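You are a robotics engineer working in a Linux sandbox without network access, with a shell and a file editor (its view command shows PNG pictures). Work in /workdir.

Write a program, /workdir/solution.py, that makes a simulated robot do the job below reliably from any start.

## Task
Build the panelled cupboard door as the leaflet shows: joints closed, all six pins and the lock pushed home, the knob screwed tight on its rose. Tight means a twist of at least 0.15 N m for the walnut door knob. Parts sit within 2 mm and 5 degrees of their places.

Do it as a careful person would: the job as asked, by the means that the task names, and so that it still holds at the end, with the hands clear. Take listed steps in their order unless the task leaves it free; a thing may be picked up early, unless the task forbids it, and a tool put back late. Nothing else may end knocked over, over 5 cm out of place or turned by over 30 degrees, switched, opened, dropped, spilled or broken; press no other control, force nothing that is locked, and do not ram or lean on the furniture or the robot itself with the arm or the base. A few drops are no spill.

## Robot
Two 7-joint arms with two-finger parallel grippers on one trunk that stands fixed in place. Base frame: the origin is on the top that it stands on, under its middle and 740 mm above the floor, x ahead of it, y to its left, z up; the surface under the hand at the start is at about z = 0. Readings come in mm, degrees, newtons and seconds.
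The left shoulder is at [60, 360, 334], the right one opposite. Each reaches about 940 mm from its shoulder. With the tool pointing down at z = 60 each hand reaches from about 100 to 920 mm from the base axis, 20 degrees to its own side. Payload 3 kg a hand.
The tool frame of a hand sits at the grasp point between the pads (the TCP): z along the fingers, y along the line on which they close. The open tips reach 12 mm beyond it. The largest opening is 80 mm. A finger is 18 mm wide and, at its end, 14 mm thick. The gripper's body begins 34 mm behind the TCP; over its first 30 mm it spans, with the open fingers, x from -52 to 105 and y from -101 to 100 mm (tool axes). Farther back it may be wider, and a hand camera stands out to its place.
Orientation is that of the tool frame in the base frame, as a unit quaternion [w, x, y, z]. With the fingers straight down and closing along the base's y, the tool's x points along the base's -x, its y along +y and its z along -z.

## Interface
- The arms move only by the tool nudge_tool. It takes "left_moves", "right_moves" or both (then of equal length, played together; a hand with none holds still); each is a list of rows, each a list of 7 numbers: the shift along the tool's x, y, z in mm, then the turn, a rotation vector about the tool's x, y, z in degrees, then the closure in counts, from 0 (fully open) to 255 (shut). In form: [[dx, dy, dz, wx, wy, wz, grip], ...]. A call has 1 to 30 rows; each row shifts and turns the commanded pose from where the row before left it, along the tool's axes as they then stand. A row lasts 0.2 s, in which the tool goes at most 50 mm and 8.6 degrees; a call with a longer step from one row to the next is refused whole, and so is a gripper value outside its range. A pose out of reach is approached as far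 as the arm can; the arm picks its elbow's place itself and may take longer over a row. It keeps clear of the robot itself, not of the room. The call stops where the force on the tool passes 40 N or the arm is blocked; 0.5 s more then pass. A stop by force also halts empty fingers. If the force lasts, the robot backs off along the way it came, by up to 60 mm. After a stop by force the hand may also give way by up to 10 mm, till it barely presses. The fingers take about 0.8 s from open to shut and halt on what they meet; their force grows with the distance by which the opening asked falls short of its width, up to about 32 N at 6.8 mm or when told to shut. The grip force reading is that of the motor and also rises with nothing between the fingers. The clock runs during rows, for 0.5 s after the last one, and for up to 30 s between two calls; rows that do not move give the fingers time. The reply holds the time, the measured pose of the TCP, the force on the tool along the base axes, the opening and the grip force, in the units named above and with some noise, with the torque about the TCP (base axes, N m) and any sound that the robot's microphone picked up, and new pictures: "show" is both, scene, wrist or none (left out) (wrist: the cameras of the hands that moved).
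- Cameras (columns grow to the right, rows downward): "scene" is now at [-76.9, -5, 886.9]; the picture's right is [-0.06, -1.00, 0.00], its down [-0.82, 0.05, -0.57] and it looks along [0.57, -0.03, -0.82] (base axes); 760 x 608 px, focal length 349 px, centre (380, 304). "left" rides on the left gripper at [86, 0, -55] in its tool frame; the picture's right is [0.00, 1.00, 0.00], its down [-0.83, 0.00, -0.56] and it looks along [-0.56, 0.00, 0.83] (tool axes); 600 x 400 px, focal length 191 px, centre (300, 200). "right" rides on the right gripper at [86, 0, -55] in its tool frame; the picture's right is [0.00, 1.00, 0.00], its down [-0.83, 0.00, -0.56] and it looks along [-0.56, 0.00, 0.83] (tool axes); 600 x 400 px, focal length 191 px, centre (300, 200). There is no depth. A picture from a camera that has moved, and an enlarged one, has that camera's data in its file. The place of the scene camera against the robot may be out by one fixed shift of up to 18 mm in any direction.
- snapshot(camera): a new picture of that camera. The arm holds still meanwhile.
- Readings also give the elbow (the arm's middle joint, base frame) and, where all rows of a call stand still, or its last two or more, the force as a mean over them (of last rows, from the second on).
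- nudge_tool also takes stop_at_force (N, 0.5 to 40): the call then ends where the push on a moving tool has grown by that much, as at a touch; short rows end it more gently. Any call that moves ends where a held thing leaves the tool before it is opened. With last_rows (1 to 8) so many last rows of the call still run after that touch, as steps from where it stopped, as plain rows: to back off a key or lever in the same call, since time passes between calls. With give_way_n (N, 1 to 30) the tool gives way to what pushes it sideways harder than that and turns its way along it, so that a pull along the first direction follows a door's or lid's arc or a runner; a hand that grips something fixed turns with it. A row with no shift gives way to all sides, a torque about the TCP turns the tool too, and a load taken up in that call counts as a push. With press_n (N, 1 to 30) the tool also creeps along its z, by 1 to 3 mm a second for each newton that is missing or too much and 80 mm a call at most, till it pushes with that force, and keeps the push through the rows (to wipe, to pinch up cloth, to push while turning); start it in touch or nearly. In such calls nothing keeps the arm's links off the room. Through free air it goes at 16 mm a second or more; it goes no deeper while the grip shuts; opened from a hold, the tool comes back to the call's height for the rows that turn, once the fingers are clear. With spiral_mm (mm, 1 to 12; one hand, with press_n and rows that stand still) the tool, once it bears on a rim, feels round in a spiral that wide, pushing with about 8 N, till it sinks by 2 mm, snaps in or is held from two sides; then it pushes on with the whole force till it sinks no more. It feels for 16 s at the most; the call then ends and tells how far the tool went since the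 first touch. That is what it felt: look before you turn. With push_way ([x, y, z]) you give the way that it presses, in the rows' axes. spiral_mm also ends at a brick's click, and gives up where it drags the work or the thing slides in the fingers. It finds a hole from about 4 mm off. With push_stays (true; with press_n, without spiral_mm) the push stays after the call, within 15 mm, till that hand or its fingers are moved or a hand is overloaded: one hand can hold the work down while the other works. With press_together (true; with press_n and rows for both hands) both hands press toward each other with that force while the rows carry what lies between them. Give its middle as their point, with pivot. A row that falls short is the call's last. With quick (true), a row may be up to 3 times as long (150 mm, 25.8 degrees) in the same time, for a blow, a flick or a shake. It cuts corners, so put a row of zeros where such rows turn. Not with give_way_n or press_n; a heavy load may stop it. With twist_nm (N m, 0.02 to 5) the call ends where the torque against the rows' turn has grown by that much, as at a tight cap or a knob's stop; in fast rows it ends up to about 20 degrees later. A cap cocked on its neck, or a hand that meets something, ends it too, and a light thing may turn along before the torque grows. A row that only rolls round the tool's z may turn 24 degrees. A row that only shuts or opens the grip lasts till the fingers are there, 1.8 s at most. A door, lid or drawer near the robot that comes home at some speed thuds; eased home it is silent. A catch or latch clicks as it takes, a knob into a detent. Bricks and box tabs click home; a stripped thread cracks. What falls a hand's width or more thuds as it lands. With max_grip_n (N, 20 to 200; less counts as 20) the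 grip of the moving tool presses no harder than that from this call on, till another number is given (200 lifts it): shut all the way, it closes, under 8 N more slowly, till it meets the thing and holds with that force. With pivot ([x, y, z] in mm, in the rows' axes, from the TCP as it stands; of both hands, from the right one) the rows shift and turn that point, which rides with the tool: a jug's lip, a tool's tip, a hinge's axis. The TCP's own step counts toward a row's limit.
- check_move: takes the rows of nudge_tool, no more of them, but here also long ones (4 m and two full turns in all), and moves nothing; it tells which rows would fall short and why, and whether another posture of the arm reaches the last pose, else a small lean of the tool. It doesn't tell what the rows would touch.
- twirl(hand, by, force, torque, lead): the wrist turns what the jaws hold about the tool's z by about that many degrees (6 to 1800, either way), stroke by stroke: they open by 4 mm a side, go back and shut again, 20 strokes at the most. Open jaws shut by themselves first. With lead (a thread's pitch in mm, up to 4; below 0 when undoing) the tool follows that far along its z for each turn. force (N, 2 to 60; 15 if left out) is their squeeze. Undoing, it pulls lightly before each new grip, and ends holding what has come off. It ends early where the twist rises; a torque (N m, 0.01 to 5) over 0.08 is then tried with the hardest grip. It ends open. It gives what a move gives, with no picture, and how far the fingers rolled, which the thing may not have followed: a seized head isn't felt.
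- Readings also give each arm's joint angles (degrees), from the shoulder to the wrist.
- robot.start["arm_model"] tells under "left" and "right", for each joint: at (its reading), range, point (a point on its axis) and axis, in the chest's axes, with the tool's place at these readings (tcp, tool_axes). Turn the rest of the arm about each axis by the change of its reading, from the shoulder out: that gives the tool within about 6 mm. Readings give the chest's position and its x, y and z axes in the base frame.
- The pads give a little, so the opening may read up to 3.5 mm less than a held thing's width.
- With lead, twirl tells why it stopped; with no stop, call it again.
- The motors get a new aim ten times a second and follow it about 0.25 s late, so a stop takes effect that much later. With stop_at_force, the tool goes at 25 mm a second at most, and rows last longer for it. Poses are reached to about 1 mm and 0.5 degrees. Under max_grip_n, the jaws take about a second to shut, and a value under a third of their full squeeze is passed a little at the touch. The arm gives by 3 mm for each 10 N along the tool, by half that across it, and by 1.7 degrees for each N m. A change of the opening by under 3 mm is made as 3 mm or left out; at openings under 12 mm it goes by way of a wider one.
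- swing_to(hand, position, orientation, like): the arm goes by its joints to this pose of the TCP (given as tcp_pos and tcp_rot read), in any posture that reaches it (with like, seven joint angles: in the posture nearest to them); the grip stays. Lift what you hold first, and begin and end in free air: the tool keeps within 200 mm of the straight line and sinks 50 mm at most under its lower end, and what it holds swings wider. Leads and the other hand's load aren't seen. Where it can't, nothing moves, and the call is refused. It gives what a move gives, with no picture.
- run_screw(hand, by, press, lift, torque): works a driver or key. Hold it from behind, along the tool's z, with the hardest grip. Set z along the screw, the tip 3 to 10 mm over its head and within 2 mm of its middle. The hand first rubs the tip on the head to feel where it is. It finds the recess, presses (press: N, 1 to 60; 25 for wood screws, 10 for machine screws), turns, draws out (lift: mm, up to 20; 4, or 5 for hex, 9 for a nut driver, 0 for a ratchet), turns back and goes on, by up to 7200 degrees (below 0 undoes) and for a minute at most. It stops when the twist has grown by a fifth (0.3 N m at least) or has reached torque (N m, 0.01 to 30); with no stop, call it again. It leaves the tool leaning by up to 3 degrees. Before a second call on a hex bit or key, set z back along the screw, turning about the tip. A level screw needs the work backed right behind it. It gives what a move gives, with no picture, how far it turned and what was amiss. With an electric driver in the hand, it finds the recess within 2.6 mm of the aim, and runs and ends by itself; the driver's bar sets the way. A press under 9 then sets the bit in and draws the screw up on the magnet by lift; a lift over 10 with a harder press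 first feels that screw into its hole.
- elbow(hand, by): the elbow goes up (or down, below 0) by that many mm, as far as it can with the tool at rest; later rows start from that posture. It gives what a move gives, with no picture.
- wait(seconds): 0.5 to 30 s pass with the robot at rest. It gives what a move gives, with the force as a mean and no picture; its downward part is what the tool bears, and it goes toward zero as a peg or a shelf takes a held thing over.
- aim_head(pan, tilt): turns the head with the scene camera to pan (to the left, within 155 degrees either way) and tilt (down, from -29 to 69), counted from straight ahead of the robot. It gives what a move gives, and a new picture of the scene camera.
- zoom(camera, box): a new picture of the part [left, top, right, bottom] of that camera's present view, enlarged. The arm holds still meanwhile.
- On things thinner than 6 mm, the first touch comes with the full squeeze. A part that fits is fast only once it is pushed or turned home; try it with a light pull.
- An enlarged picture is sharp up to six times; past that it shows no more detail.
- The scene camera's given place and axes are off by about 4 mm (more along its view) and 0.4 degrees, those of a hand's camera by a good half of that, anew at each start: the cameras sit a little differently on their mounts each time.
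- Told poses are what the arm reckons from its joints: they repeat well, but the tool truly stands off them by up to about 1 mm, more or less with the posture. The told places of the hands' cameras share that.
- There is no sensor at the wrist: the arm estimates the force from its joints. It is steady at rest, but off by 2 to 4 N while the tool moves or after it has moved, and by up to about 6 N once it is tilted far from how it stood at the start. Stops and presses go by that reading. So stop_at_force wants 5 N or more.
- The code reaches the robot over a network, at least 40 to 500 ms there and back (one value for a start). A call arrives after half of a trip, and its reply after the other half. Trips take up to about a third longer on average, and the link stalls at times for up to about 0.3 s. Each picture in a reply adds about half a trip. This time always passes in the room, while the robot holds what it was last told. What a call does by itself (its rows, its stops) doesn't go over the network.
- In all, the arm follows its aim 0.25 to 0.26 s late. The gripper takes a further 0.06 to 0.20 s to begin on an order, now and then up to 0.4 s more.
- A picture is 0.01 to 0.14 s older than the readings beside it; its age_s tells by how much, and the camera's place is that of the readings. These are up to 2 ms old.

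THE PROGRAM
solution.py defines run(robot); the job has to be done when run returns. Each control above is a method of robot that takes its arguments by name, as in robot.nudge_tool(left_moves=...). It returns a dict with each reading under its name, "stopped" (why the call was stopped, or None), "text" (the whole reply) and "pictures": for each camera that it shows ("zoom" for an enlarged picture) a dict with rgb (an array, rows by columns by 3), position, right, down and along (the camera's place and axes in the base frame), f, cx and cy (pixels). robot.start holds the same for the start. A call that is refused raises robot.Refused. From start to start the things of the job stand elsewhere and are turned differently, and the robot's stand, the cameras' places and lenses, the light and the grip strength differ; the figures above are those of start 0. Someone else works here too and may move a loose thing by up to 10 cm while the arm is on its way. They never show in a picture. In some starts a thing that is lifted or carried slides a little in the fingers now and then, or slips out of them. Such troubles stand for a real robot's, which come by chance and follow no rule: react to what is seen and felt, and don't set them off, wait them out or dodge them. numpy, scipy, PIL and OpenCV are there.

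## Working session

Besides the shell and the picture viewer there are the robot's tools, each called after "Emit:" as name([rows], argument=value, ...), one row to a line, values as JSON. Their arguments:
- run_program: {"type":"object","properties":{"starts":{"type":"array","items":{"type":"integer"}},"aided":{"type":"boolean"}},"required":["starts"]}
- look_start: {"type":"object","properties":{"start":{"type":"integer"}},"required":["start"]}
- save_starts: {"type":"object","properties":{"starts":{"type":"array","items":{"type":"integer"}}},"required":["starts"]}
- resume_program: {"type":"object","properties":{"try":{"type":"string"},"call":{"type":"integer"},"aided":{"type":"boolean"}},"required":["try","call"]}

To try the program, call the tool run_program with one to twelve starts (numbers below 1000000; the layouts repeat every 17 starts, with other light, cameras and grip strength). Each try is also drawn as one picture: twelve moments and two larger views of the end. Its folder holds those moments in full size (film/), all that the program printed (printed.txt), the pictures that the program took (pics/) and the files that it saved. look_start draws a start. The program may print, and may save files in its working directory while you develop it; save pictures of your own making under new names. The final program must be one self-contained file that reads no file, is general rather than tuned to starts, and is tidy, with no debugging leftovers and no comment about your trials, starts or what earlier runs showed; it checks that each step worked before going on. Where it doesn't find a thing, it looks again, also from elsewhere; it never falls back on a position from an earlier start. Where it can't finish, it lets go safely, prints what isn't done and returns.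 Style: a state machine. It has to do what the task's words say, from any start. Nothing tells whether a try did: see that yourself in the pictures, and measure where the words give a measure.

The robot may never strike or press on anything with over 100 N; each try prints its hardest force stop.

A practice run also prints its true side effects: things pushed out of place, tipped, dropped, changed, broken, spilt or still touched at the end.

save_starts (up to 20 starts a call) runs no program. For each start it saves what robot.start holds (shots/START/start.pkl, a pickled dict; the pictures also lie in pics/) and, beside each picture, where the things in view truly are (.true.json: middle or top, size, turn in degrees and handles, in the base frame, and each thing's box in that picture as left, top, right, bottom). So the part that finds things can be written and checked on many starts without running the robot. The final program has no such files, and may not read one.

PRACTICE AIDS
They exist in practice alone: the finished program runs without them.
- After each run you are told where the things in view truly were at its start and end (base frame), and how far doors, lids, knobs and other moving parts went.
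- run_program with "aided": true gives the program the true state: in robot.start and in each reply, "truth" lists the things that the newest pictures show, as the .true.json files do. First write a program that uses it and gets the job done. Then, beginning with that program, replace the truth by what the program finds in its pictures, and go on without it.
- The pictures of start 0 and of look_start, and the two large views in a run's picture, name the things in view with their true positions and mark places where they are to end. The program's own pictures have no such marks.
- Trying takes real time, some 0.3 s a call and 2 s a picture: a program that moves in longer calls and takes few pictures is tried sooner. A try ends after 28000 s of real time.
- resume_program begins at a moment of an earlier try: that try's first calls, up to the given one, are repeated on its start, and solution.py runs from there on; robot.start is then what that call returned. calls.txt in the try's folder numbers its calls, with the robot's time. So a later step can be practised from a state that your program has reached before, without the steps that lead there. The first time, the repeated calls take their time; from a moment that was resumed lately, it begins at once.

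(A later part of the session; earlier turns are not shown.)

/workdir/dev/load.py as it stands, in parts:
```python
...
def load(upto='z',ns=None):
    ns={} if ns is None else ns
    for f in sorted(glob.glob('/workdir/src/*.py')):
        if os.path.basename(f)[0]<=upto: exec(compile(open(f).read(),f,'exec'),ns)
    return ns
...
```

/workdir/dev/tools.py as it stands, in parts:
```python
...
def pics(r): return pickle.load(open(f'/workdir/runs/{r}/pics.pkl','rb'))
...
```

```bash
cd /workdir && grep -v "pic [0-9]" runs/018_start0/log.txt | sed -n 212,426p | grep -v "^    loc" | cut -c1-150
```

```text
EXAMINE upper panel t=295 call=173
      #175 nudge l [ 71.7 316.4 134.6] y-8 w80.1 g0 F[-1.1  0.4  1.9] j3=124  
    course left 0.17 grip [ 0.  0. 16.] 180 tilt 0 goal [184.0 -45.0 9.0 y180.0 t0]
GRASP upper panel t=304 call=177
      #178 nudge l [ 71.6 316.6 134.6] y-8 w66.0 g0 F[-1.   0.3  1.8] j3=124  
      #180 nudge l [ 68.1 317.5  66.7] y-7 w66.0 g0 F[-1.8 -0.2  0.6] j3=140  
      #181 nudge l [ 68.5 316.8  24.5] y-7 w66.0 g0 F[-2.3 -0.9  1. ] j3=142  
      #182 nudge l [ 68.5 316.8  24.6] y-7 w57.9 g32 F[-2.2 -1.   1.2] j3=142  
    grip [-0.1  0.  16. ] 0.0
CARRY upper panel t=314 call=182
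      #184 nudge l [184.2 -45.1  69.6] y-0 w57.9 g32 F[-1.8 -0.4 -0.6] j3=138  
    fit PANEL 0.65/33[181.7 -45.1 54.7 y-179.9 t2] 0.59/27[181.6 -45.2 54.2 y179.9 t2]
    grip [-0.1  0.  16. ] 0.0
SET_DOWN upper panel t=321 call=185
      #186 nudge l [184.1 -44.9  72.2] y-0 w57.9 g32 F[-1.2 -0.5 -0.6] j3=138  
      #187 nudge l [183.3 -44.7  30.7] y0 w57.9 g32 F[-1.   0.9  0.7] j3=141  
      #188 nudge l [184.3 -45.3  24.7] y0 w57.9 g32 F[-0.9  0.5  1.9] j3=142 TOUCH 
      #189 nudge l [184.3 -45.3  24.6] y0 w66.0 g0 F[-0.6  0.2  0.8] j3=142  
INSPECT upper panel t=331 call=189
      #192 nudge l [ 99.9 -22.3 165.2] y0 w66.0 g0 F[ 0.1 -0.2  0.2] j3=126  
    fit HANGING 0.92/183[0.0 0.0 9.0 y0.0 t0]
    fit PANEL 0.96/94[184.2 -46.6 9.2 y-0.2 t0] 0.96/94[184.3 -46.6 9.1 y-0.2 t0]
    door moved [-0.1 -0.7 -0.3 y0.6 t0] now [439.0 44.5 -0.2 y0.2 t0]
    at [184.2 -46.6 9.2 y-0.2 t0] 
GUIDE upper panel t=334 call=193
      #196 nudge l [208.8 -46.2  65.9] y-0 w66.0 g0 F[ 1.5 -0.1  1.7] j3=139  
      #197 nudge l [209.7 -47.6  25.6] y-0 w66.0 g0 F[ 0.9 -0.3  1.7] j3=141  
      #198 nudge l [209.7 -47.7  25.7] y-0 w57.9 g32 F[ 1.  -0.3  1.8] j3=141  
      #199 nudge l [210.1 -44.5  25.3] y0 w57.9 g32 F[ 1.9 -1.   3.6] j3=141  
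      #200 nudge l [179.3 -44.1  25.6] y0 w57.9 g32 F[ 1.1 -0.2  3.9] j3=141 TOUCH 
      #201 nudge l [182.4 -45.   25.7] y0 w57.9 g32 F[-1.2 -0.5  6.2] j3=141  
      #202 nudge l [151.5 -43.4  25.4] y-0 w57.9 g32 F[-0.3  2.5  5.9] j3=141  
      #203 nudge l [144.9 -44.3  25.7] y0 w57.9 g32 F[0.6 1.5 7.8] j3=141  
      #204 nudge l [144.7 -44.2  25.6] y0 w66.0 g0 F[-0.9  0.6  1.4] j3=141  
INSPECT upper panel t=355 call=204
      #207 nudge l [ 98.4 -23.6 162.7] y-0 w66.0 g0 F[0.5 0.4 0.9] j3=126  
    fit HANGING 0.90/174[0.0 0.0 9.0 y-0.0 t0]
    fit PANEL 0.98/52[118.9 -44.5 9.1 y-0.3 t0] 0.98/52[118.9 -44.5 9.0 y-0.3 t0]
    door moved [-0.3 0.0 -0.1 y0.0 t0] now [438.7 44.5 -0.3 y0.3 t0]
    at [118.9 -44.5 9.1 y-0.3 t0] 
PUSH upper panel t=358 call=208
      #211 nudge l [183.9 -44.3  66.8] y0 w66.0 g0 F[-0.5 -1.1  1.9] j3=138  
      #212 nudge l [183.9 -44.2  66.7] y0 w19.8 g0 F[-0.5 -1.2  1.8] j3=138  
      #213 nudge l [183.8 -45.4  24.7] y0 w19.8 g0 F[0.5 0.6 0.9] j3=140  
      #214 nudge l [125.2 -45.3  24.9] y-0 w19.8 g0 F[ 1.1 -1.   1.6] j3=140  
      #215 nudge l [119.7 -44.9  25.2] y-0 w19.8 g0 F[ 0.2 -0.9  1.2] j3=140  
      #216 nudge l [125.1 -44.6  24.9] y-0 w19.8 g0 F[ 0.2 -1.2  1.5] j3=140  
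INSPECT upper panel t=374 call=216
      #219 nudge l [ 99.6 -22.2 163.8] y-0 w19.8 g0 F[-0.6 -1.2  2.2] j3=126  
    fit HANGING 0.89/172[0.0 0.0 9.0 y-0.0 t0]
    fit PANEL 0.94/16[63.2 -45.0 9.0 y0.1 t0] 0.94/16[63.2 -45.0 9.0 y0.1 t0]
    door moved [0.0 -0.0 0.1 y0.0 t0] now [438.7 44.5 -0.3 y0.3 t0]
    at [63.2 -45.0 9.0 y0.1 t0] 
PUSH upper panel t=377 call=220
      #223 nudge l [127.4 -44.6  66.7] y-0 w19.8 g0 F[0.9 0.2 1.1] j3=137  
      #224 nudge l [128.5 -45.   25.3] y-0 w19.8 g0 F[-0.1  0.6  1.2] j3=140  
      #225 nudge l [119.7 -44.8  25.6] y-0 w19.8 g0 F[ 0.9 -0.5  1.7] j3=140  
      #226 nudge l [124.  -45.1  25.1] y-0 w19.8 g0 F[ 0.2 -0.7  1.9] j3=140  
INSPECT upper panel t=387 call=226
      #229 nudge l [ 99.8 -23.3 164.8] y-0 w19.8 g0 F[0.2 0.2 1.6] j3=126  
    fit HANGING 0.91/180[0.0 0.0 9.0 y0.0 t0]
    fit PANEL 0.94/16[62.9 -45.0 9.0 y0.1 t0] 0.94/16[63.0 -45.0 9.0 y0.1 t0]
    door moved [-0.1 0.2 -0.0 y0.0 t0] now [438.6 44.6 -0.3 y0.3 t0]
    at [62.9 -45.0 9.0 y0.1 t0] done
SURVEY upper panel t=390 call=230
      #232 nudge l [-18.3 434.6 300.5] y-0 w19.8 g0 F[ 0.  -0.2  1.5] j3=36  
      #233 elbow l [-18.  434.6 300.7] y-0 w19.8 g0 F[-0.5 -0.6  1.4] j3=19  left hand out of reach, approached as far as the arm can: row 1
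    cpu 5.2
CHOOSE upper panel t=397 call=235
    course left 0.29 grip [ 0.  0. 16.] 0 tilt 0 goal [184.0 35.0 9.0 y0.0 t0]
EXAMINE lower panel t=397 call=236
      #238 nudge l [-12.6 206.7 136.8] y22 w19.8 g0 F[-0.2 -1.1  0.6] j3=53  
    course left 0.06 grip [ 0.  0. 16.] 0 tilt 0 goal [184.0 35.0 9.0 y0.0 t0]
GRASP lower panel t=408 call=240
      #241 nudge l [-12.5 206.9 136.8] y22 w65.8 g0 F[-0.4 -1.2  0.8] j3=52  
      #243 nudge l [-14.1 207.2  65.9] y23 w65.8 g0 F[-1.4  0.5  2.4] j3=37  
      #244 nudge l [-14.9 207.5  25.2] y23 w65.8 g0 F[0.2 0.2 1.4] j3=21  
      #245 nudge l [-14.9 207.4  25.2] y23 w57.9 g32 F[ 0.  -0.1  1.5] j3=21  
    grip [-0.6  0.  16.1] 0.0
CARRY lower panel t=418 call=245
      #247 nudge l [183.4  35.   71.2] y0 w57.9 g32 F[ 2.2 -0.3  0.4] j3=37  
    fit PANEL 0.82/52[183.9 34.7 56.0 y0.5 t2] 0.80/52[181.4 34.6 56.4 y0.4 t2]
    grip [-0.6  0.  16.1] 0.0
SET_DOWN lower panel t=424 call=248
      #249 nudge l [183.4  35.3  73.9] y-0 w57.9 g32 F[1.2 0.  1.5] j3=37  
      #250 nudge l [183.6  35.1  31.4] y-0 w57.9 g32 F[-0.2  0.   1.6] j3=33  
      #251 nudge l [183.8  34.3  25.4] y-0 w57.9 g32 F[-1.6 -0.9  2.1] j3=32 TOUCH 
      #252 nudge l [183.7  34.3  25.3] y-0 w66.0 g0 F[-1.5 -1.   1.9] j3=32  
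INSPECT lower panel t=432 call=252
      #255 nudge l [ 99.9  17.7 164.5] y0 w66.0 g0 F[-0.7 -0.5  1.4] j3=48  
    fit HANGING 0.90/174[0.0 0.0 9.0 y0.0 t0]
    fit PANEL 0.81/68[184.5 35.1 9.0 y-0.2 t0] 0.81/68[184.6 35.1 9.0 y-0.3 t0]
    door moved [0.1 -0.3 0.2 y-0.0 t0] now [438.8 44.3 -0.1 y0.3 t0]
    at [184.5 35.1 9.0 y-0.2 t0] 
GUIDE lower panel t=436 call=256
      #259 nudge l [209.   34.7  65.9] y-0 w66.0 g0 F[-0.4 -1.3  1.2] j3=35  
      #260 nudge l [209.7  34.8  25.7] y-0 w66.0 g0 F[-0.4  0.7  1.9] j3=32  
      #261 nudge l [210.   34.8  25. ] y-0 w57.9 g32 F[0.  0.6 2.2] j3=32  
      #262 nudge l [209.9  35.7  25.3] y-0 w57.9 g32 F[-0.1  0.   2.2] j3=32  
      #263 nudge l [204.9  35.3  24.9] y0 w57.9 g32 F[ 1.5 -0.3  1.6] j3=32 TOUCH 
      #264 nudge l [207.6  36.2  25.6] y-0 w57.9 g32 F[ 0.6 -0.1  2.1] j3=32  
      #265 nudge l [179.2  36.3  25.9] y0 w57.9 g32 F[ 1.4 -0.8  1.8] j3=32 TOUCH 
      #266 nudge l [182.2  33.8  25.1] y-0 w57.9 g32 F[0.5 0.2 2.8] j3=32  
      #267 nudge l [179.2  34.4  25. ] y-0 w57.9 g32 F[ 1.8 -0.8  0.8] j3=31 TOUCH 
      #268 nudge l [181.5  36.6  25. ] y0 w57.9 g32 F[-0.5 -1.3  0.5] j3=31  
      #269 nudge l [150.4  36.2  24.8] y0 w57.9 g31 F[-0.3  1.1  0.3] j3=31  
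      #270 nudge l [143.8  36.3  24.8] y0 w57.9 g32 F[-0.3  0.2  0.8] j3=31  
      #271 nudge l [143.8  36.3  24.7] y0 w66.0 g0 F[-0.2 -0.1  0.5] j3=31  
INSPECT lower panel t=461 call=271
      #274 nudge l [ 99.9  17.9 164.6] y0 w66.0 g0 F[ 0.8 -0.1  2.6] j3=46  
    fit HANGING 0.90/175[0.0 0.0 9.0 y0.0 t0]
    fit PANEL 0.98/60[118.2 36.3 9.1 y0.3 t0] 0.98/60[118.3 36.3 9.1 y0.3 t0]
    door moved [0.0 0.1 0.0 y-0.0 t0] now [438.8 44.5 -0.1 y0.3 t0]
    at [118.2 36.3 9.1 y0.3 t0] 
PUSH lower panel t=464 call=275
      #278 nudge l [183.5  34.5  66. ] y0 w66.0 g0 F[ 0.1 -0.4  1. ] j3=35  
      #279 nudge l [183.5  34.4  66.1] y0 w20.5 g0 F[ 0.2 -0.4  1. ] j3=35  
      #280 nudge l [183.   34.8  25.9] y0 w20.5 g0 F[0.  0.6 1. ] j3=31  
      #281 nudge l [125.3  34.9  24.3] y-0 w20.5 g0 F[ 1.4 -2.   1. ] j3=32  
      #282 nudge l [119.8  35.   24.6] y0 w20.5 g0 F[ 1.  -1.   2.4] j3=31  
      #283 nudge l [125.3  34.8  25.1] y0 w20.5 g0 F[ 0.  -1.1  2.4] j3=31  
INSPECT lower panel t=479 call=283
      #286 nudge l [ 99.2  18.  165.1] y0 w20.5 g0 F[0.2 0.4 1.3] j3=47  
    fit HANGING 0.90/176[0.0 0.0 9.0 y-0.0 t0]
    fit PANEL 0.94/16[63.2 35.0 9.0 y0.3 t0] 0.94/16[63.2 35.0 9.0 y0.3 t0]
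    door moved [-0.0 -0.0 -0.0 y-0.0 t0] now [438.8 44.5 -0.1 y0.2 t0]
    at [63.2 35.0 9.0 y0.3 t0] 
PUSH lower panel t=482 call=287
      #290 nudge l [128.3  35.7  66. ] y0 w20.5 g0 F[-0.2  0.9  0.7] j3=36  
      #291 nudge l [128.3  34.9  25.2] y-0 w20.5 g0 F[-0.5  0.5  2.7] j3=31  
      #292 nudge l [119.6  35.2  25.1] y-0 w20.5 g0 F[-0.3  0.1  1.4] j3=31  
      #293 nudge l [123.8  34.7  25.1] y-0 w20.5 g0 F[-0.6 -0.5  1.3] j3=31  
INSPECT lower panel t=493 call=293
      #296 nudge l [ 99.8  17.6 165.7] y-0 w20.5 g0 F[0.  0.8 2.4] j3=47  
    fit HANGING 0.91/181[0.0 0.0 9.0 y0.0 t0]
    fit PANEL 1.00/18[62.5 35.0 9.0 y0.2 t0] 0.29/4[153.8 35.0 9.0 y-0.1 t0]
    door moved [0.0 -0.1 0.2 y0.0 t0] now [438.8 44.4 0.1 y0.3 t0]
    at [62.5 35.0 9.0 y0.2 t0] done
SURVEY lower panel t=496 call=297
      #299 nudge l [-16.9 435.7 298.8] y-0 w20.5 g0 F[-0.7  0.1  1. ] j3=25  
    cpu 3.2
CHOOSE lower panel t=501 call=301
    course right 1.41 grip [ 0. 28. 15.] 90 tilt 0 goal [156.0 0.0 9.0 y0.0 t0]
EXAMINE closing stile t=501 call=302
      #304 nudge r [ 268.  -462.7  134.6] y-29 w56.8 g0 F[-1.4  0.2 -0.2] j3=18  
    course right 1.28 grip [ 0. 28. 15.] 90 tilt 0 goal [156.0 0.0 9.0 y0.0 t0]
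GRASP closing stile t=510 call=306
      #307 nudge r [ 267.9 -462.8  134.6] y-29 w44.7 g0 F[-1.4  0.1 -0.1] j3=18  
      #309 nudge r [ 235.2 -345.    66.1] y62 w44.7 g0 F[ 0.8 -1.1  0.2] j3=32  
      #310 nudge r [ 235.4 -344.7   24.2] y61 w44.7 g0 F[-0.1 -0.2  1.2] j3=29  
      #311 nudge r [ 235.3 -344.8   24.3] y61 w37.6 g32 F[-0.9 -0.6  1.7] j3=29  
    grip [-0.  27.6 15.4] 0.0
CARRY closing stile t=521 call=311
      #313 nudge r [157.3  28.3  69.1] y90 w37.6 g32 F[ 0.5 -0.8 -1.6] j3=38  
    fit CLOSING 0.98/137[157.3 -0.1 53.9 y-0.9 t0] 0.98/136[157.3 -0.1 53.8 y-0.9 t0]
    grip [-0.  27.6 15.4] 0.0
SET_DOWN closing stile t=528 call=314
      #315 nudge r [156.2  27.4  72.7] y90 w37.6 g32 F[ 1.   0.  -2.1] j3=38  
      #316 nudge r [156.6  27.6  30.1] y90 w37.6 g32 F[-0.4  1.1 -0.4] j3=35  
      #317 nudge r [156.5  27.4  24.4] y90 w37.6 g32 F[-0.2  1.   1.4] j3=35 TOUCH 
      #318 nudge r [156.5  27.2  24.3] y90 w44.7 g0 F[0.1 1.1 1.2] j3=35  
INSPECT closing stile t=537 call=318
      #321 nudge r [ 99.6   0.7 165.2] y-180 w44.7 g0 F[ 1.   0.9 -1.3] j3=60  
    fit HANGING 0.90/173[0.0 0.0 9.0 y0.0 t0]
    fit CLOSING 1.00/232[156.7 -0.7 9.3 y0.2 t0] 1.00/232[156.7 -0.7 9.3 y0.2 t0]
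    door moved [0.1 0.9 0.1 y-0.6 t0] now [438.9 45.2 0.1 y-0.4 t0]
    at [156.7 -0.7 9.3 y0.2 t0] 
GUIDE closing stile t=542 call=322
      #325 nudge r [156.6  17.1  65.4] y90 w44.7 g0 F[-0.3 -0.8  1. ] j3=36  
      #326 nudge r [156.6  15.4  24.2] y90 w44.7 g0 F[ 0.6 -0.7  0.2] j3=35  
      #327 nudge r [156.6  15.5  24.4] y90 w37.6 g32 F[ 0.6 -0.7  0.3] j3=35  
      #328 nudge r [156.8  17.2  24.3] y90 w37.6 g32 F[-0.2 -2.   2.1] j3=34  
      #329 nudge r [153.8  16.7  24.4] y90 w37.6 g32 F[1.8 0.2 2.1] j3=34  
      #330 nudge r [153.7  16.5  23.2] y90 w44.7 g0 F[ 0.5  0.  -0.2] j3=34  
INSPECT closing stile t=557 call=330
      #333 nudge r [100.5   0.  165.1] y180 w44.7 g0 F[ 0.5  1.2 -1. ] j3=60  
    fit HANGING 0.90/173[0.0 0.0 9.0 y0.0 t0]
    fit CLOSING 1.00/232[154.2 0.5 9.2 y-0.4 t0] 0.51/60[155.1 0.4 9.1 y0.3 t0]
    door moved [0.1 0.1 0.0 y-0.1 t0] now [438.9 45.3 0.1 y-0.5 t0]
    at [154.2 0.5 9.2 y-0.4 t0] 
PUSH closing stile t=562 call=334
      #337 nudge r [189.4   0.2  65.9] y-180 w44.7 g0 F[ 0.1 -0.3 -0.5] j3=48  
      #338 nudge r [188.9   0.4  65.8] y-180 w79.6 g0 F[-0.4 -0.4 -0.6] j3=48  
      #339 nudge r [190.1   0.2  25.7] y-180 w79.6 g0 F[-0.4 -0.3  0.1] j3=46  
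      #340 nudge r [157.9   0.2  25.7] y-180 w79.6 g0 F[2.1 0.8 1. ] j3=47  
      #341 nudge r [151.7  -0.6  25.9] y-180 w79.6 g0 F[ 3.2  0.9 -0.2] j3=47 TOUCH 
      #342 nudge r [156.1  -0.8  26.2] y-180 w79.6 g0 F[0.6 0.  0.2] j3=47  
INSPECT closing stile t=576 call=342
      #345 nudge r [ 99.8   0.4 164.9] y180 w79.6 g0 F[ 1.1  0.  -0.9] j3=60  
    fit HANGING 0.82/146[0.0 0.0 9.0 y-0.0 t0]
    fit CLOSING 0.87/174[123.9 0.3 9.1 y0.2 t0] 0.42/42[127.8 0.3 9.1 y0.2 t0]
    door moved [0.0 -0.1 0.1 y-0.0 t0] now [439.0 45.2 0.2 y-0.5 t0]
    at [123.9 0.3 9.1 y0.2 t0] done
SURVEY closing stile t=579 call=346
      #348 nudge r [ -14.3 -525.9  300. ] y0 w79.6 g0 F[ 1.8  2.1 -0.7] j3=49  
      #349 elbow r [ -14.1 -525.7  299.7] y0 w79.6 g0 F[ 1.8  0.6 -0.6] j3=6  right hand out of reach, approached as far as the arm can: row 1
CHOOSE closing stile t=588 call=351
```

```bash
cd /workdir && grep -v "pic [0-9]" runs/018_start0/log.txt | sed -n '426,460p;520,562p;637,656p;825,836p' | cut -c1-190; grep elbow runs/018_start0/log.txt | cut -c1-160
```

```text
CHOOSE closing stile t=588 call=351
    course left 0.57 grip [ 0.  0. 34.] 0 tilt 0 goal [6.0 -89.0 25.0 y0.0 t0]
EXAMINE pin 1 t=588 call=352
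      #354 nudge l [122.1 221.9 104.8] y-80 w20.5 g0 F[ 0.1 -0.8  1.1] j3=34  
      #357 nudge l [122.2 222.4 104.6] y0 w20.5 g0 F[-0.1 -0.1  1.4] j3=20  
    loc PIN 0.84[121.0 223.3 12.1 y-0.1 t1]
    course left 0.15 grip [ 0.  0. 34.] 30 tilt 0 goal [6.0 -89.0 25.0 y-30.0 t0]
    cpu 3.3
GRASP pin 1 t=600 call=359
      #360 nudge l [122.1 222.4 104.6] y0 w15.4 g0 F[-0.1  0.2  1.3] j3=20  
      #362 nudge l [121.3 222.6  66. ] y30 w15.4 g0 F[-0.6 -0.4  2.4] j3=12  
      #363 nudge l [120.9 222.9  46.5] y30 w15.4 g0 F[-0.1  0.2  1.8] j3=10  
      #364 nudge l [120.8 223.   46.5] y30 w7.0 g32 F[0.  0.3 2. ] j3=10  
    grip [-0.3 -0.2 34.4] 0.0
CARRY pin 1 t=611 call=364
      #366 nudge l [  5.7 -88.5  87.7] y-0 w7.0 g32 F[-0.3  0.4  1.5] j3=23  
    fit PIN 0.90/56[7.7 -88.4 50.4 y-30.9 t7] 0.90/56[7.7 -88.4 50.4 y-30.9 t7]
    fit HANGING 0.87/164[0.0 0.0 9.0 y0.0 t0]
    door moved [-0.7 -0.5 -0.1 y0.7 t0] now [438.2 44.7 0.1 y0.3 t0]
    grip [-0.3 -0.2 34.4] 0.0
SET_DOWN pin 1 t=617 call=368
      #369 nudge l [  5.4 -89.3  91.7] y0 w7.0 g32 F[-0.5 -0.5  1.1] j3=23  
      #370 nudge l [  5.6 -89.   64.9] y0 w7.0 g32 F[ 0.1 -0.9  2.6] j3=21  
      #371 nudge l [  5.8 -88.6  54.4] y-0 w7.0 g32 F[-0.5 -1.7  1.7] j3=20  
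      #372 nudge l [  6.7 -89.3  46.4] y-0 w7.0 g32 F[-0.6  0.2  3.9] j3=19 TOUCH 
      #373 nudge l [  6.7 -89.3  46.3] y-0 w15.0 g0 F[-0.1 -0.4  2.1] j3=19  
INSPECT pin 1 t=629 call=373
      #376 nudge l [  5.2 -88.3 100. ] y0 w15.0 g0 F[-0.7 -0.3  1. ] j3=23  
    fit HANGING 0.87/150[0.0 0.0 9.0 y0.0 t0]
    fit PIN 1.00/60[6.0 -89.1 11.7 y-0.0 t0] 1.00/60[6.0 -89.1 11.8 y-0.0 t0]
    door moved [0.0 0.1 0.1 y0.0 t0] now [438.2 44.8 0.2 y0.3 t0]
    at [6.0 -89.1 11.7 y-0.0 t0] done
CHOOSE pin 1 t=632 call=377
    course left 0.07 grip [ 0.  0. 34.] 30 tilt 0 goal [6.0 -5.0 25.0 y-30.0 t0]
EXAMINE pin 2 t=632 call=378
EXAMINE pin 4 t=706 call=428
      #430 nudge l [166.7 179.3 103.3] y-50 w15.0 g0 F[-0.3  1.9 -0.1] j3=24  
      #433 nudge l [166.2 179.7 104. ] y30 w15.0 g0 F[-0.6  0.2  0.5] j3=9  
    loc PIN 0.88[164.5 181.1 10.9 y-0.2 t2]
    course left 0.02 grip [ 0.  0. 34.] 30 tilt 0 goal [118.0 -89.0 25.0 y-30.0 t0]
GRASP pin 4 t=715 call=435
      #437 nudge l [165.  180.4  65. ] y30 w15.0 g0 F[0.  1.  1.2] j3=10  
      #438 nudge l [165.1 181.1  44.1] y30 w15.0 g0 F[1.1 1.8 3.2] j3=9  
      #439 nudge l [165.1 181.1  44.2] y30 w7.3 g32 F[0.7 1.8 3.5] j3=9  
    grip [ 0.2  0.1 33.4] 0.0
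CARRY pin 4 t=722 call=439
      #441 nudge l [118.3 -88.3  86.7] y0 w7.3 g32 F[-0.5 -0.8  1. ] j3=17  
    fit PIN 0.92/57[120.4 -88.8 51.7 y-29.8 t6] 0.92/56[120.4 -88.8 51.7 y-29.8 t6]
    fit CLOSING 0.88/176[123.9 0.3 9.1 y0.2 t0]
    door moved [-0.2 0.4 -0.8 y-0.1 t0] now [438.8 44.5 0.4 y0.0 t0]
    grip [ 0.2  0.1 33.4] 0.0
SET_DOWN pin 4 t=728 call=443
      #444 nudge l [118.4 -89.   90.2] y-0 w7.3 g32 F[0.4 0.1 0. ] j3=17  
      #445 nudge l [118.1 -89.3  64.7] y0 w7.3 g32 F[-0.1 -0.5  1.7] j3=17  
      #446 nudge l [117.8 -88.9  53.7] y0 w7.3 g31 F[-0.5 -0.7  2.5] j3=17  
      #447 nudge l [118.8 -89.6  44.6] y0 w7.3 g32 F[-2.9  4.3 15.9] j3=16  
  SETBACK the left arm fell short of its goal
RECOVER pin 4 t=739 call=447
CARRY pin 4 t=739 call=447
      #449 nudge l [164.5 181.1  78.9] y30 w7.3 g32 F[ 0.4 -0.2  1.8] j3=9  
  SETBACK the left arm fell short of its goal
    grip [ 0.2  0.1 33.4] 0.0
RECOVER pin 4 t=744 call=449
      #450 nudge l [165.2 180.8  44.5] y30 w7.3 g32 F[ 0.7 -0.2  2.6] j3=9 TOUCH 
      #451 nudge l [165.2 181.   44.4] y30 w14.3 g0 F[0.4 0.1 1.9] j3=9  
FIND_BOARD pin 4 t=748 call=451
      #453 nudge l [-19.2 435.5 299.3] y0 w14.3 g0 F[ 0.  -0.1  2. ] j3=-0  
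    loc BOARD 0.99[108.2 -0.6 0.2 y-0.3 t1]
    loc EASEL_FOOT 0.73[-237.6 -25.9 0.9 y3.3 t0]
    fit BOARD 1.00/827[111.0 0.0 0.0 y-0.0 t0]
    fit FENCE 0.63/85[-11.9 -0.6 9.5 y0.2 t1] 0.00/0[233.5 0.0 9.0 y180.0 t0]
    fit RACK 0.89/92[143.7 221.8 8.7 y-0.0 t0] 0.00/0[78.0 -222.0 9.0 y180.0 t0]
    door moved [0.8 0.4 -0.4 y-0.3 t0] now [439.6 44.9 0.0 y-0.3 t0]
SURVEY pin 4 t=753 call=456
    loc PIN 0.99[121.6 179.4 12.1 y0.1 t3] 0.99[163.7 221.5 12.1 y0.0 t3] 0.98[163.9 179.6 12.0 y0.1 t2]
    loc ROSE 0.71[233.4 200.2 18.7 y0.2 t1]
    loc LOCK 0.68[283.0 156.8 8.3 y1.6 t1]
    loc KNOB 0.93[230.6 381.2 9.2 y0.0 t0]
CARRY pin 6 t=851 call=521
      #523 nudge l [118.   84.4  88.4] y-0 w7.0 g32 F[ 0.1 -0.4  0.1] j3=3  
    fit PIN 0.96/59[119.6 83.9 51.5 y-30.3 t7] 0.91/54[119.7 83.9 51.4 y-30.3 t7]
    fit CLOSING 0.92/160[123.9 0.3 9.1 y0.2 t0]
    door moved [0.4 -0.0 0.2 y0.0 t0] now [440.6 41.7 0.2 y0.0 t0]
    grip [ 1.9  1.1 36.7] 6.8
SET_DOWN pin 6 t=854 call=525
      #526 nudge l [120.3  84.3  91.8] y0 w7.0 g32 F[-0.2  1.3  0.5] j3=4  
      #527 nudge l [120.8  83.8  67. ] y-0 w7.0 g32 F[-1.   1.6  1.4] j3=5  
      #528 nudge l [119.7  83.9  56.8] y0 w7.0 g32 F[2.1 3.1 1.6] j3=4  
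      #529 nudge l [119.8  83.9  45.9] y0 w7.0 g32 F[-7.5  4.8 17.1] j3=4  
  SETBACK the left arm fell short of its goal
RECOVER pin 6 t=865 call=529
CARRY pin 6 t=865 call=529
      #531 nudge l [164.8 184.3  83.3] y29 w7.0 g32 F[-0.3 -0.3  1.7] j3=-1  
  SETBACK the left arm fell short of its goal
    grip [ 1.9  1.1 36.7] 6.8
RECOVER pin 6 t=869 call=531
      #532 nudge l [165.9 184.5  45.9] y29 w7.0 g32 F[-0.7  0.6  1.9] j3=-1 TOUCH 
      #533 nudge l [165.8 184.6  45.8] y29 w14.1 g0 F[-0.3  0.3  0.9] j3=-1  
LOOK_AROUND rose t=924 call=609
      #611 nudge l [260.7 201.  199.6] y-55 w15.0 g0 F[-1.2  0.4  1.9] j3=-12  
    loc ROSE 0.72[230.2 202.9 27.2 y4.4 t1]
CHOOSE rose t=973 call=612
MAKE_ROOM rose t=973 call=612
    course left 1.92 grip [ 0.  0. 10.] 0 tilt 0 goal [220.0 150.0 9.0 y0.0 t0]
EXAMINE rose t=973 call=614
      #616 nudge l [230.8 203.4 105.1] y-76 w15.0 g0 F[0.3 0.4 1.3] j3=-6  
      #619 nudge l [230.4 202.3 105.3] y4 w15.0 g0 F[-1.1  0.1  2.4] j3=-22  
    loc ROSE 0.88[230.0 200.7 19.7 y4.0 t0]
MAKE_ROOM rose t=982 call=620
  SETBACK a part lies where it cannot be taken
      #22 elbow l [-16.9 435.4 299.5] y-0 w80.1 g0 F[-0.3 -1.2  0.9] j3=146  left hand out of reach, approached as far as the arm can: row 1
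      #37 elbow r [ -17.2 -524.   301.9] y0 w80.1 g0 F[ 0.   0.2 -1.2] j3=25  right hand out of reach, approached as far as the arm can: row 1
      #124 elbow r [ -17.1 -524.3  300.3] y0 w46.6 g0 F[1.  0.9 0.7] j3=147  right hand out of reach, approached as far as the arm can: row 1
      #233 elbow l [-18.  434.6 300.7] y-0 w19.8 g0 F[-0.5 -0.6  1.4] j3=19  left hand out of reach, approached as far as the arm can: row 1
      #349 elbow r [ -14.1 -525.7  299.7] y0 w79.6 g0 F[ 1.8  0.6 -0.6] j3=6  right hand out of reach, approached as far as the arm can: row 1
      #569 elbow l [-18.9 439.9 299.9] y-0 w15.0 g0 F[1.8 0.4 0.8] j3=-22  left hand out of reach, approached as far as the arm can: row 1
      #623 elbow l [-23.8 434.  299.5] y1 w15.0 g0 F[ 0.5 -0.4  1.1] j3=-10  left hand out of reach, approached as far as the arm can: row 1
```

```bash
cd /workdir && cat dev/tools.py | head -60; cat dev/load.py; python3 - <<'E'
import pickle
P=pickle.load(open('runs/018_start0/pics.pkl','rb'))
print(len(P)); print(P[100]['name']); 
for t in P[100]['truth']: print(t)
E
```

```text
from load import *
load('c',globals())
from PIL import Image
SH={'top door':'TOP_RAIL','narrow door':'NARROW_RAIL','wide door':'WIDE_RAIL','closing':'CLOSING','hanging':'HANGING','walnut panel':'PANEL','pin':'PIN','rose':'ROSE','lock':'LOCK','door knob':'KNOB'}
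def shape_of(t):
    for k,v in SH.items():
        if k in t['name']: return globals()[v]
def tpose(t): return flat(*t['centre'][:2],t['foot_top_z'][0],t['yaw']-90)
def draw(view,items,scale=1.0):
    im=cv2.resize(np.clip(view.rgb,0,255).astype(np.uint8),None,fx=scale,fy=scale,interpolation=cv2.INTER_CUBIC)
    for shape,f in items:
        for e in f.edges:
            if e.view is not view: continue
            uv=(view.project(f.pose@e.points)+.5)*scale-.5; g=np.abs(e.gaps(f.pose))<0.3+0.7/view.scale(f.pose.pos)
            for p,ok,s in zip(uv,g,e.strength):
                cv2.circle(im,tuple(np.round(p*8).astype(int).tolist()),8,(0,255,0) if ok and s>.3 else ((255,255,0) if ok else (255,0,255)),-1,cv2.LINE_AA,3)
    return im
def sheet(ims,out,cols=3,labels=None):
    h=max(i.shape[0] for i in ims); w=max(i.shape[1] for i in ims)
    W=np.zeros((h*((len(ims)+cols-1)//cols),w*cols,3),np.uint8)
    for k,i in enumerate(ims):
        i=i.copy()
        if labels: cv2.putText(i,labels[k],(4,14),0,.45,(255,255,0),1,cv2.LINE_AA)
        W[k//cols*h:k//cols*h+i.shape[0],k%cols*w:k%cols*w+i.shape[1]]=i
    Image.fromarray(W).save(out)
FREE=(6,6,6,5,5,8)
def calib(P,hand,names=('rail','stile'),skip=()):
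    """dev calibration against the true places"""
    corr=Pose()
    for it in range(2):
        data=[]
        for i,p in enumerate(P):
            if p['hand']!=hand or 'held' in p['name'] or i in skip: continue
            v=View(p['pic'],Camera(corr),p.get('w',80))
            for t in things(p['truth']):
                s=shape_of(t)
                if s is None or t['tilt'] or not any(n in t['name'] for n in names): continue
                T=tpose(t)
                if v.sees(v.project(T@s.points)).mean()<.7 or v.scale(T.pos)<1 or angle_between(v.pose.pos-T.pos,UP)>55: continue
                f=fit([v],s,T,FREE,reaches=(5,4,3,2,1.2,.8))
                if f.support>.6: data.append((t['name']+str(t['centre']),T,f))
        keys=sorted({d[0] for d in data}); T0={d[0]:d[1] for d in data}
        def mis(x):
            c=twist(x[:6]); out=[x[:3]/30,x[3:6]/4,x[6:]*3]
            for k,T,f in data:
                j=6+3*keys.index(k); Q=T0[k]@flat(x[j],x[j+1],0,x[j+2])
                for e in f.edges:
                    out.append(np.sum(e.planes@e.view.pose.rot*((e.view.told@c).inv@Q@e.points),axis=1)*np.sqrt(e.strength))
            return np.concatenate(out)
        r=least_squares(mis,np.zeros(6+3*len(keys)),loss='soft_l1',f_scale=.5)
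        corr=twist(r.x[:6])
    print(hand,'n',len(data),'corr',np.round(r.x[:6],2),'med',np.median(np.abs(r.fun)).round(3))
    return corr
RUNS=['014_start15','015_start9']+[f'017_start{n}' for n in(11,6,7,2,12,10)]
def pics(r): return pickle.load(open(f'/workdir/runs/{r}/pics.pkl','rb'))
def door_of(P):
    T=things(P[0]['truth']); return tpose([t for t in T if 'rose' in t['name']][0]).at_height(0)@flat(-233,-200)
import glob,pickle,sys,os
sys.path.insert(0,'/workdir/dev')
def load(upto='z',ns=None):
    ns={} if ns is None else ns
    for f in sorted(glob.glob('/workdir/src/*.py')):
        if os.path.basename(f)[0]<=upto: exec(compile(open(f).read(),f,'exec'),ns)
    return ns
def things(t): return t['things'] if isinstance(t,dict) else t
166
find_board pin 6
{'name': 'top door rail', 'centre': [501.0, -46.0, 19.0], 'size': [40.0, 138.0, 20.0], 'yaw': 89.0, 'tilt': 0, 'foot_top_z': [9.0, 29.0]}
{'name': 'narrow door rail', 'centre': [501.0, 38.0, 19.0], 'size': [32.0, 138.0, 20.0], 'yaw': 89.0, 'tilt': 0, 'foot_top_z': [9.0, 29.0]}
{'name': 'wide door rail', 'centre': [501.0, 127.0, 19.0], 'size': [50.0, 138.0, 20.0], 'yaw': 89.0, 'tilt': 0, 'foot_top_z': [9.0, 29.0]}
{'name': 'raised walnut panel', 'centre': [500.0, 79.0, 19.0], 'size': [59.0, 97.0, 20.0], 'yaw': -91.0, 'tilt': 0, 'foot_top_z': [9.0, 29.0]}
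{'name': 'raised walnut panel', 'centre': [501.0, -1.0, 19.0], 'size': [59.0, 97.0, 20.0], 'yaw': 89.0, 'tilt': 0, 'foot_top_z': [9.0, 29.0]}
{'name': 'closing stile', 'centre': [563.0, 42.0, 25.0], 'size': [218.0, 38.0, 32.0], 'yaw': 90.0, 'tilt': 0, 'foot_top_z': [9.0, 41.0]}
{'name': 'red joint pin', 'centre': [557.0, -47.0, 29.0], 'size': [8.0, 8.0, 34.0], 'yaw': 89.0, 'tilt': 0, 'foot_top_z': [12.0, 46.0]}
{'name': 'red joint pin', 'centre': [445.0, -44.0, 29.0], 'size': [8.0, 8.0, 34.0], 'yaw': 56.0, 'tilt': 0, 'foot_top_z': [12.0, 46.0]}
{'name': 'red joint pin', 'centre': [445.0, 129.0, 29.0], 'size': [8.0, 8.0, 34.0], 'yaw': 57.0, 'tilt': 0, 'foot_top_z': [12.0, 46.0]}
{'name': 'red joint pin', 'centre': [603.0, 225.0, 29.0], 'size': [8.0, 8.0, 34.0], 'yaw': 88.0, 'tilt': 0, 'foot_top_z': [12.0, 46.0]}
{'name': 'red joint pin', 'centre': [557.0, 37.0, 29.0], 'size': [8.0, 8.0, 34.0], 'yaw': 59.0, 'tilt': 0, 'foot_top_z': [12.0, 46.0]}
{'name': 'red joint pin', 'centre': [445.0, 40.0, 29.0], 'size': [8.0, 8.0, 34.0], 'yaw': 56.0, 'tilt': 0, 'foot_top_z': [12.0, 46.0]}
{'name': 'brass lock barrel', 'centre': [729.0, 204.0, 14.0], 'size': [21.0, 21.0, 27.0], 'yaw': -127.0, 'tilt': 0, 'foot_top_z': [0.0, 27.0]}
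{'name': 'brass knob rose', 'centre': [672.0, 245.0, 21.0], 'size': [28.0, 28.0, 4.0], 'yaw': 90.0, 'tilt': 0, 'foot_top_z': [19.0, 23.0]}
{'name': 'walnut door knob', 'centre': [669.0, 426.0, 24.0], 'size': [28.0, 28.0, 30.0], 'yaw': 119.0, 'tilt': 0, 'foot_top_z': [9.0, 39.0]}
```

```bash
cd /workdir && python3 - <<'E'
import pickle
P=pickle.load(open('runs/018_start0/pics.pkl','rb'))
last=None
for i,p in enumerate(P):
    if i<52 or not p['truth']: continue
    s=' '.join(f"{t['name'][:6]}{t['centre'][:2]}{t['yaw']:.0f}" for t in p['truth'] if any(k in t['name'] for k in('rail','stile','rose')))
    if s!=last: print(i,p['name'],p['hand'],s)
    last=s
    if i>112: break
E
grep -v "pic [0-9]" runs/018_start0/log.txt | sed -n '577,625p;683,701p' | cut -c1-150
```

```text
52 survey lower panel scene top do[500.0, -44.0]90 narrow[500.0, 40.0]90 wide d[500.0, 129.0]90 closin[661.0, -324.0]62 brass [672.0, 245.0]90
55 carry closing stile right top do[500.0, -44.0]90 narrow[500.0, 40.0]90 wide d[500.0, 129.0]90 closin[596.0, 45.0]90 brass [672.0, 245.0]90
56 inspect closing stile right top do[500.0, -44.0]90 narrow[500.0, 40.0]90 wide d[500.0, 129.0]90 closin[595.0, 44.0]90 brass [672.0, 245.0]90
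57 inspect closing stile right top do[500.0, -44.0]90 narrow[500.0, 40.0]90 wide d[500.0, 129.0]90 closin[593.0, 45.0]89 brass [672.0, 245.0]90
58 inspect closing stile right top do[500.0, -44.0]90 narrow[500.0, 40.0]90 wide d[500.0, 129.0]90 closin[562.0, 45.0]90 brass [672.0, 245.0]90
63 carry pin 1 left top do[500.0, -44.0]90 narrow[500.0, 40.0]90 wide d[500.0, 129.0]90 closin[562.0, 45.0]90 brass [672.0, 245.0]90 hangin[438.0, 45.0]90
65 inspect pin 1 left top do[501.0, -44.0]90 narrow[500.0, 40.0]90 wide d[500.0, 129.0]90 closin[562.0, 45.0]90 brass [672.0, 245.0]90 hangin[438.0, 45.0]90
66 examine pin 2 left top do[501.0, -44.0]90 narrow[500.0, 40.0]90 wide d[500.0, 129.0]90 closin[562.0, 45.0]90 brass [672.0, 245.0]90
68 carry pin 2 left top do[501.0, -44.0]90 narrow[500.0, 40.0]90 wide d[500.0, 129.0]90 closin[562.0, 45.0]90 brass [672.0, 245.0]90 hangin[438.0, 45.0]90
70 inspect pin 2 left top do[501.0, -44.0]90 narrow[501.0, 40.0]90 wide d[501.0, 129.0]90 closin[563.0, 45.0]90 brass [672.0, 245.0]90 hangin[439.0, 45.0]90
71 examine pin 3 left top do[501.0, -44.0]90 narrow[501.0, 40.0]90 wide d[501.0, 129.0]90 closin[563.0, 45.0]90 brass [672.0, 245.0]90
73 carry pin 3 left top do[501.0, -44.0]90 narrow[501.0, 40.0]90 wide d[501.0, 129.0]90 closin[563.0, 45.0]90 brass [672.0, 245.0]90 hangin[439.0, 45.0]90
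76 examine pin 4 left top do[501.0, -44.0]90 narrow[501.0, 40.0]90 wide d[501.0, 129.0]90 closin[563.0, 45.0]90 brass [672.0, 245.0]90
80 find_board pin 4 scene top do[500.0, -44.0]90 narrow[501.0, 40.0]90 wide d[501.0, 129.0]90 closin[563.0, 44.0]90 brass [672.0, 245.0]90
89 inspect pin 4 left top do[501.0, -45.0]89 narrow[501.0, 39.0]89 wide d[501.0, 128.0]89 closin[564.0, 43.0]90 brass [672.0, 245.0]90
94 inspect pin 5 left top do[501.0, -45.0]89 narrow[502.0, 39.0]89 wide d[501.0, 128.0]89 closin[564.0, 42.0]90 brass [672.0, 245.0]90
97 carry pin 6 left top do[501.0, -45.0]89 narrow[501.0, 39.0]89 wide d[501.0, 128.0]89 closin[564.0, 42.0]90 brass [672.0, 245.0]90
99 find_board pin 6 scene top do[501.0, -46.0]89 narrow[501.0, 38.0]89 wide d[501.0, 127.0]89 closin[563.0, 42.0]90 brass [672.0, 245.0]90
108 inspect pin 6 left top do[501.0, -46.0]88 narrow[501.0, 38.0]88 wide d[502.0, 127.0]88 closin[564.0, 41.0]90 brass [672.0, 245.0]90
CARRY pin 4 t=778 call=471
      #473 nudge l [116.7 -88.2  88. ] y-0 w6.8 g32 F[ 0.6 -0.1 -0.6] j3=2  
    fit PIN 0.92/56[119.4 -88.1 51.2 y-0.5 t8] 0.91/55[119.4 -88.1 51.2 y-0.5 t8]
    fit CLOSING 0.87/175[123.9 0.3 9.1 y0.2 t0]
    door moved [-0.6 -0.9 0.1 y0.2 t0] now [439.0 44.0 0.1 y-0.1 t0]
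    grip [ 0.1  0.  34. ] 0.0
SET_DOWN pin 4 t=783 call=475
      #476 nudge l [118.4 -88.9  90.8] y-0 w6.8 g32 F[ 0.3  0.7 -0.9] j3=2  
      #477 nudge l [118.3 -89.1  65. ] y-0 w6.8 g32 F[2.  0.9 2.1] j3=2  
      #478 nudge l [117.9 -88.6  53.8] y-0 w6.8 g32 F[0.4 0.9 2.1] j3=2  
      #479 nudge l [119.7 -89.6  46. ] y-0 w6.8 g32 F[0.1 1.1 2.7] j3=2 TOUCH 
      #480 nudge l [119.5 -89.5  45.8] y-0 w14.7 g0 F[0.6 0.9 1.7] j3=2  
INSPECT pin 4 t=796 call=480
      #483 nudge l [117.6 -89.1  99.5] y0 w14.7 g0 F[0.5 0.4 2.1] j3=2  
    fit CLOSING 0.88/167[123.9 0.3 9.1 y0.2 t0]
    fit PIN 0.98/60[118.0 -88.9 12.7 y0.0 t0] 0.98/58[118.0 -88.9 12.6 y0.0 t0]
    door moved [0.4 -1.3 -0.2 y0.2 t0] now [439.5 42.7 -0.0 y0.1 t0]
    at [118.0 -88.9 12.7 y0.0 t0] done
CHOOSE pin 4 t=798 call=484
    course left 0.03 grip [ 0.  0. 34.] 30 tilt 0 goal [118.0 -5.0 25.0 y-30.0 t0]
EXAMINE pin 5 t=798 call=485
      #487 nudge l [165.6 223.5 105.1] y-50 w14.7 g0 F[0.4 0.1 0.4] j3=8  
      #490 nudge l [166.7 222.3 104.9] y30 w14.7 g0 F[0.7 0.4 2.5] j3=-6  
    loc PIN 0.87[163.9 224.3 12.1 y-0.4 t2]
    course left 0.03 grip [ 0.  0. 34.] 30 tilt 0 goal [118.0 -5.0 25.0 y-30.0 t0]
GRASP pin 5 t=808 call=492
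      #494 nudge l [164.3 224.3  66. ] y30 w14.7 g0 F[-0.6  0.   2.3] j3=-5  
      #495 nudge l [164.8 224.1  45.7] y29 w14.7 g0 F[0.4 0.3 1.9] j3=-5  
      #496 nudge l [164.8 224.1  45.8] y29 w7.0 g32 F[0.3 0.4 2. ] j3=-5  
    grip [ 0.2  0.1 33.7] 0.0
CARRY pin 5 t=815 call=496
      #498 nudge l [118.2  -4.7  88. ] y-0 w7.0 g32 F[0.9 0.1 0.9] j3=3  
    fit PIN 1.00/57[116.9 -4.8 54.2 y-30.1 t1] 0.91/56[119.5 -4.8 51.6 y-30.1 t7]
    fit CLOSING 0.89/163[123.9 0.3 9.1 y0.2 t0]
    door moved [0.6 0.0 0.2 y0.0 t0] now [440.1 42.7 0.2 y0.1 t0]
    grip [ 0.2  0.1 33.7] 0.0
SET_DOWN pin 5 t=820 call=500
      #501 nudge l [118.6  -4.6  91.2] y-0 w7.0 g32 F[0.9 0.3 1.4] j3=3  
      #502 nudge l [117.9  -5.3  64.1] y-0 w7.0 g32 F[0.4 1.  1.2] j3=3  
      #503 nudge l [117.9  -5.5  54. ] y-0 w7.0 g32 F[0.1 0.6 1. ] j3=3  
      #504 nudge l [118.1  -5.7  45.8] y-0 w7.0 g32 F[-0.3  0.1  2.5] j3=3 TOUCH 
      #505 nudge l [118.1  -5.6  45.7] y-0 w15.0 g0 F[0.2 0.1 0.9] j3=3  
INSPECT pin 5 t=832 call=505
      #508 nudge l [117.9  -4.9 100.2] y-0 w15.0 g0 F[0.2 0.5 0.4] j3=3  
    fit CLOSING 0.91/165[123.9 0.3 9.1 y0.2 t0]
    fit PIN 1.00/59[118.0 -4.9 12.1 y0.0 t0] 1.00/59[118.0 -4.9 12.2 y0.0 t0]
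    door moved [0.0 -0.9 -0.2 y-0.1 t0] now [440.1 41.8 0.0 y-0.0 t0]
    at [118.0 -4.9 12.1 y0.0 t0] done
CHOOSE pin 5 t=834 call=509
CARRY pin 6 t=899 call=553
      #555 nudge l [118.2  83.6  88.5] y-0 w7.0 g32 F[-0.2  0.9  1.2] j3=-13  
    fit PIN 0.93/61[119.9 86.0 50.6 y-0.7 t8] 1.00/57[117.2 86.1 53.4 y-0.7 t1]
    fit CLOSING 0.89/148[123.9 0.3 9.1 y0.2 t0]
    door moved [0.4 -3.1 0.2 y0.3 t0] now [440.1 41.7 0.2 y-0.0 t0]
    grip [ 0.8  0.  34.9] 0.0
SET_DOWN pin 6 t=903 call=557
      #558 nudge l [118.9  84.2  90.8] y0 w7.0 g32 F[-0.2  0.6  0.5] j3=-14  
      #559 nudge l [118.9  84.8  65.6] y-0 w7.0 g32 F[0.8 0.5 1.9] j3=-12  
      #560 nudge l [118.4  83.9  55.3] y0 w7.0 g32 F[0.6 1.8 2.2] j3=-12  
      #561 nudge l [120.   83.4  46. ] y0 w7.0 g32 F[0.7 0.5 4.1] j3=-11 TOUCH 
      #562 nudge l [120.   83.4  45.8] y0 w15.0 g0 F[ 1.2 -0.2  2.3] j3=-11  
INSPECT pin 6 t=915 call=562
      #565 nudge l [117.4  83.8  99.8] y0 w15.0 g0 F[ 1.4 -0.1  0.8] j3=-13  
    fit CLOSING 0.89/136[123.9 0.3 9.1 y0.2 t0]
    fit PIN 1.00/59[118.0 84.1 11.6 y0.0 t0] 1.00/59[118.0 84.1 11.7 y0.0 t0]
    door moved [0.4 -0.3 0.1 y-0.2 t0] now [440.6 41.4 0.3 y-0.2 t0]
    at [118.0 84.1 11.6 y0.0 t0] done
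CHOOSE pin 6 t=918 call=566
```

```bash
cd /workdir && cat dev/sheet2.py; python3 - <<'E'
import pickle
P=pickle.load(open('runs/018_start0/pics.pkl','rb'))
print([(i,p['name']) for i,p in enumerate(P) if p['name'].startswith('carry')])
E
python3 dev/sheet2.py tmp/a.png 0.8 018_start0:62,67,77,87,91,96
```

```text
import sys,pickle
from PIL import Image,ImageDraw
# usage: out.png scale run:name|idx ...
ims=[]; sc=float(sys.argv[2])
for a in sys.argv[3:]:
    run,sel=a.split(':')
    P=pickle.load(open(f'runs/{run}/pics.pkl','rb'))
    for s in sel.split(','):
        for i,p in enumerate(P):
            if (s.isdigit() and int(s)==i) or (not s.isdigit() and s.replace('_',' ') in p['name']): ims.append((f"{run} {i} {p['name']}",p['pic']['rgb']))
w,h=int(600*sc),int(400*sc); cols=max(1,min(len(ims),1800//w))
W=Image.new('RGB',(w*cols,h*((len(ims)+cols-1)//cols)))
for k,(n,rgb) in enumerate(ims):
    im=Image.fromarray(rgb).resize((w,h),Image.LANCZOS); ImageDraw.Draw(im).text((5,5),n,fill=(255,255,0))
    W.paste(im,((k%cols)*w,(k//cols)*h))
W.save(sys.argv[1])
[(17, 'carry narrow rail'), (25, 'carry top rail'), (33, 'carry wide rail'), (39, 'carry upper panel'), (47, 'carry lower panel'), (55, 'carry closing stile'), (63, 'carry pin 1'), (64, 'carry pin 1'), (68, 'carry pin 2'), (69, 'carry pin 2'), (73, 'carry pin 3'), (74, 'carry pin 3'), (78, 'carry pin 4'), (79, 'carry pin 4'), (87, 'carry pin 4'), (88, 'carry pin 4'), (92, 'carry pin 5'), (93, 'carry pin 5'), (97, 'carry pin 6'), (98, 'carry pin 6'), (106, 'carry pin 6'), (107, 'carry pin 6')]
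```

```bash
cd /workdir && python3 dev/sheet2.py tmp/a.png 0.8 018_start0:63,68,78,87,92,97
```

```text
(no output)
```

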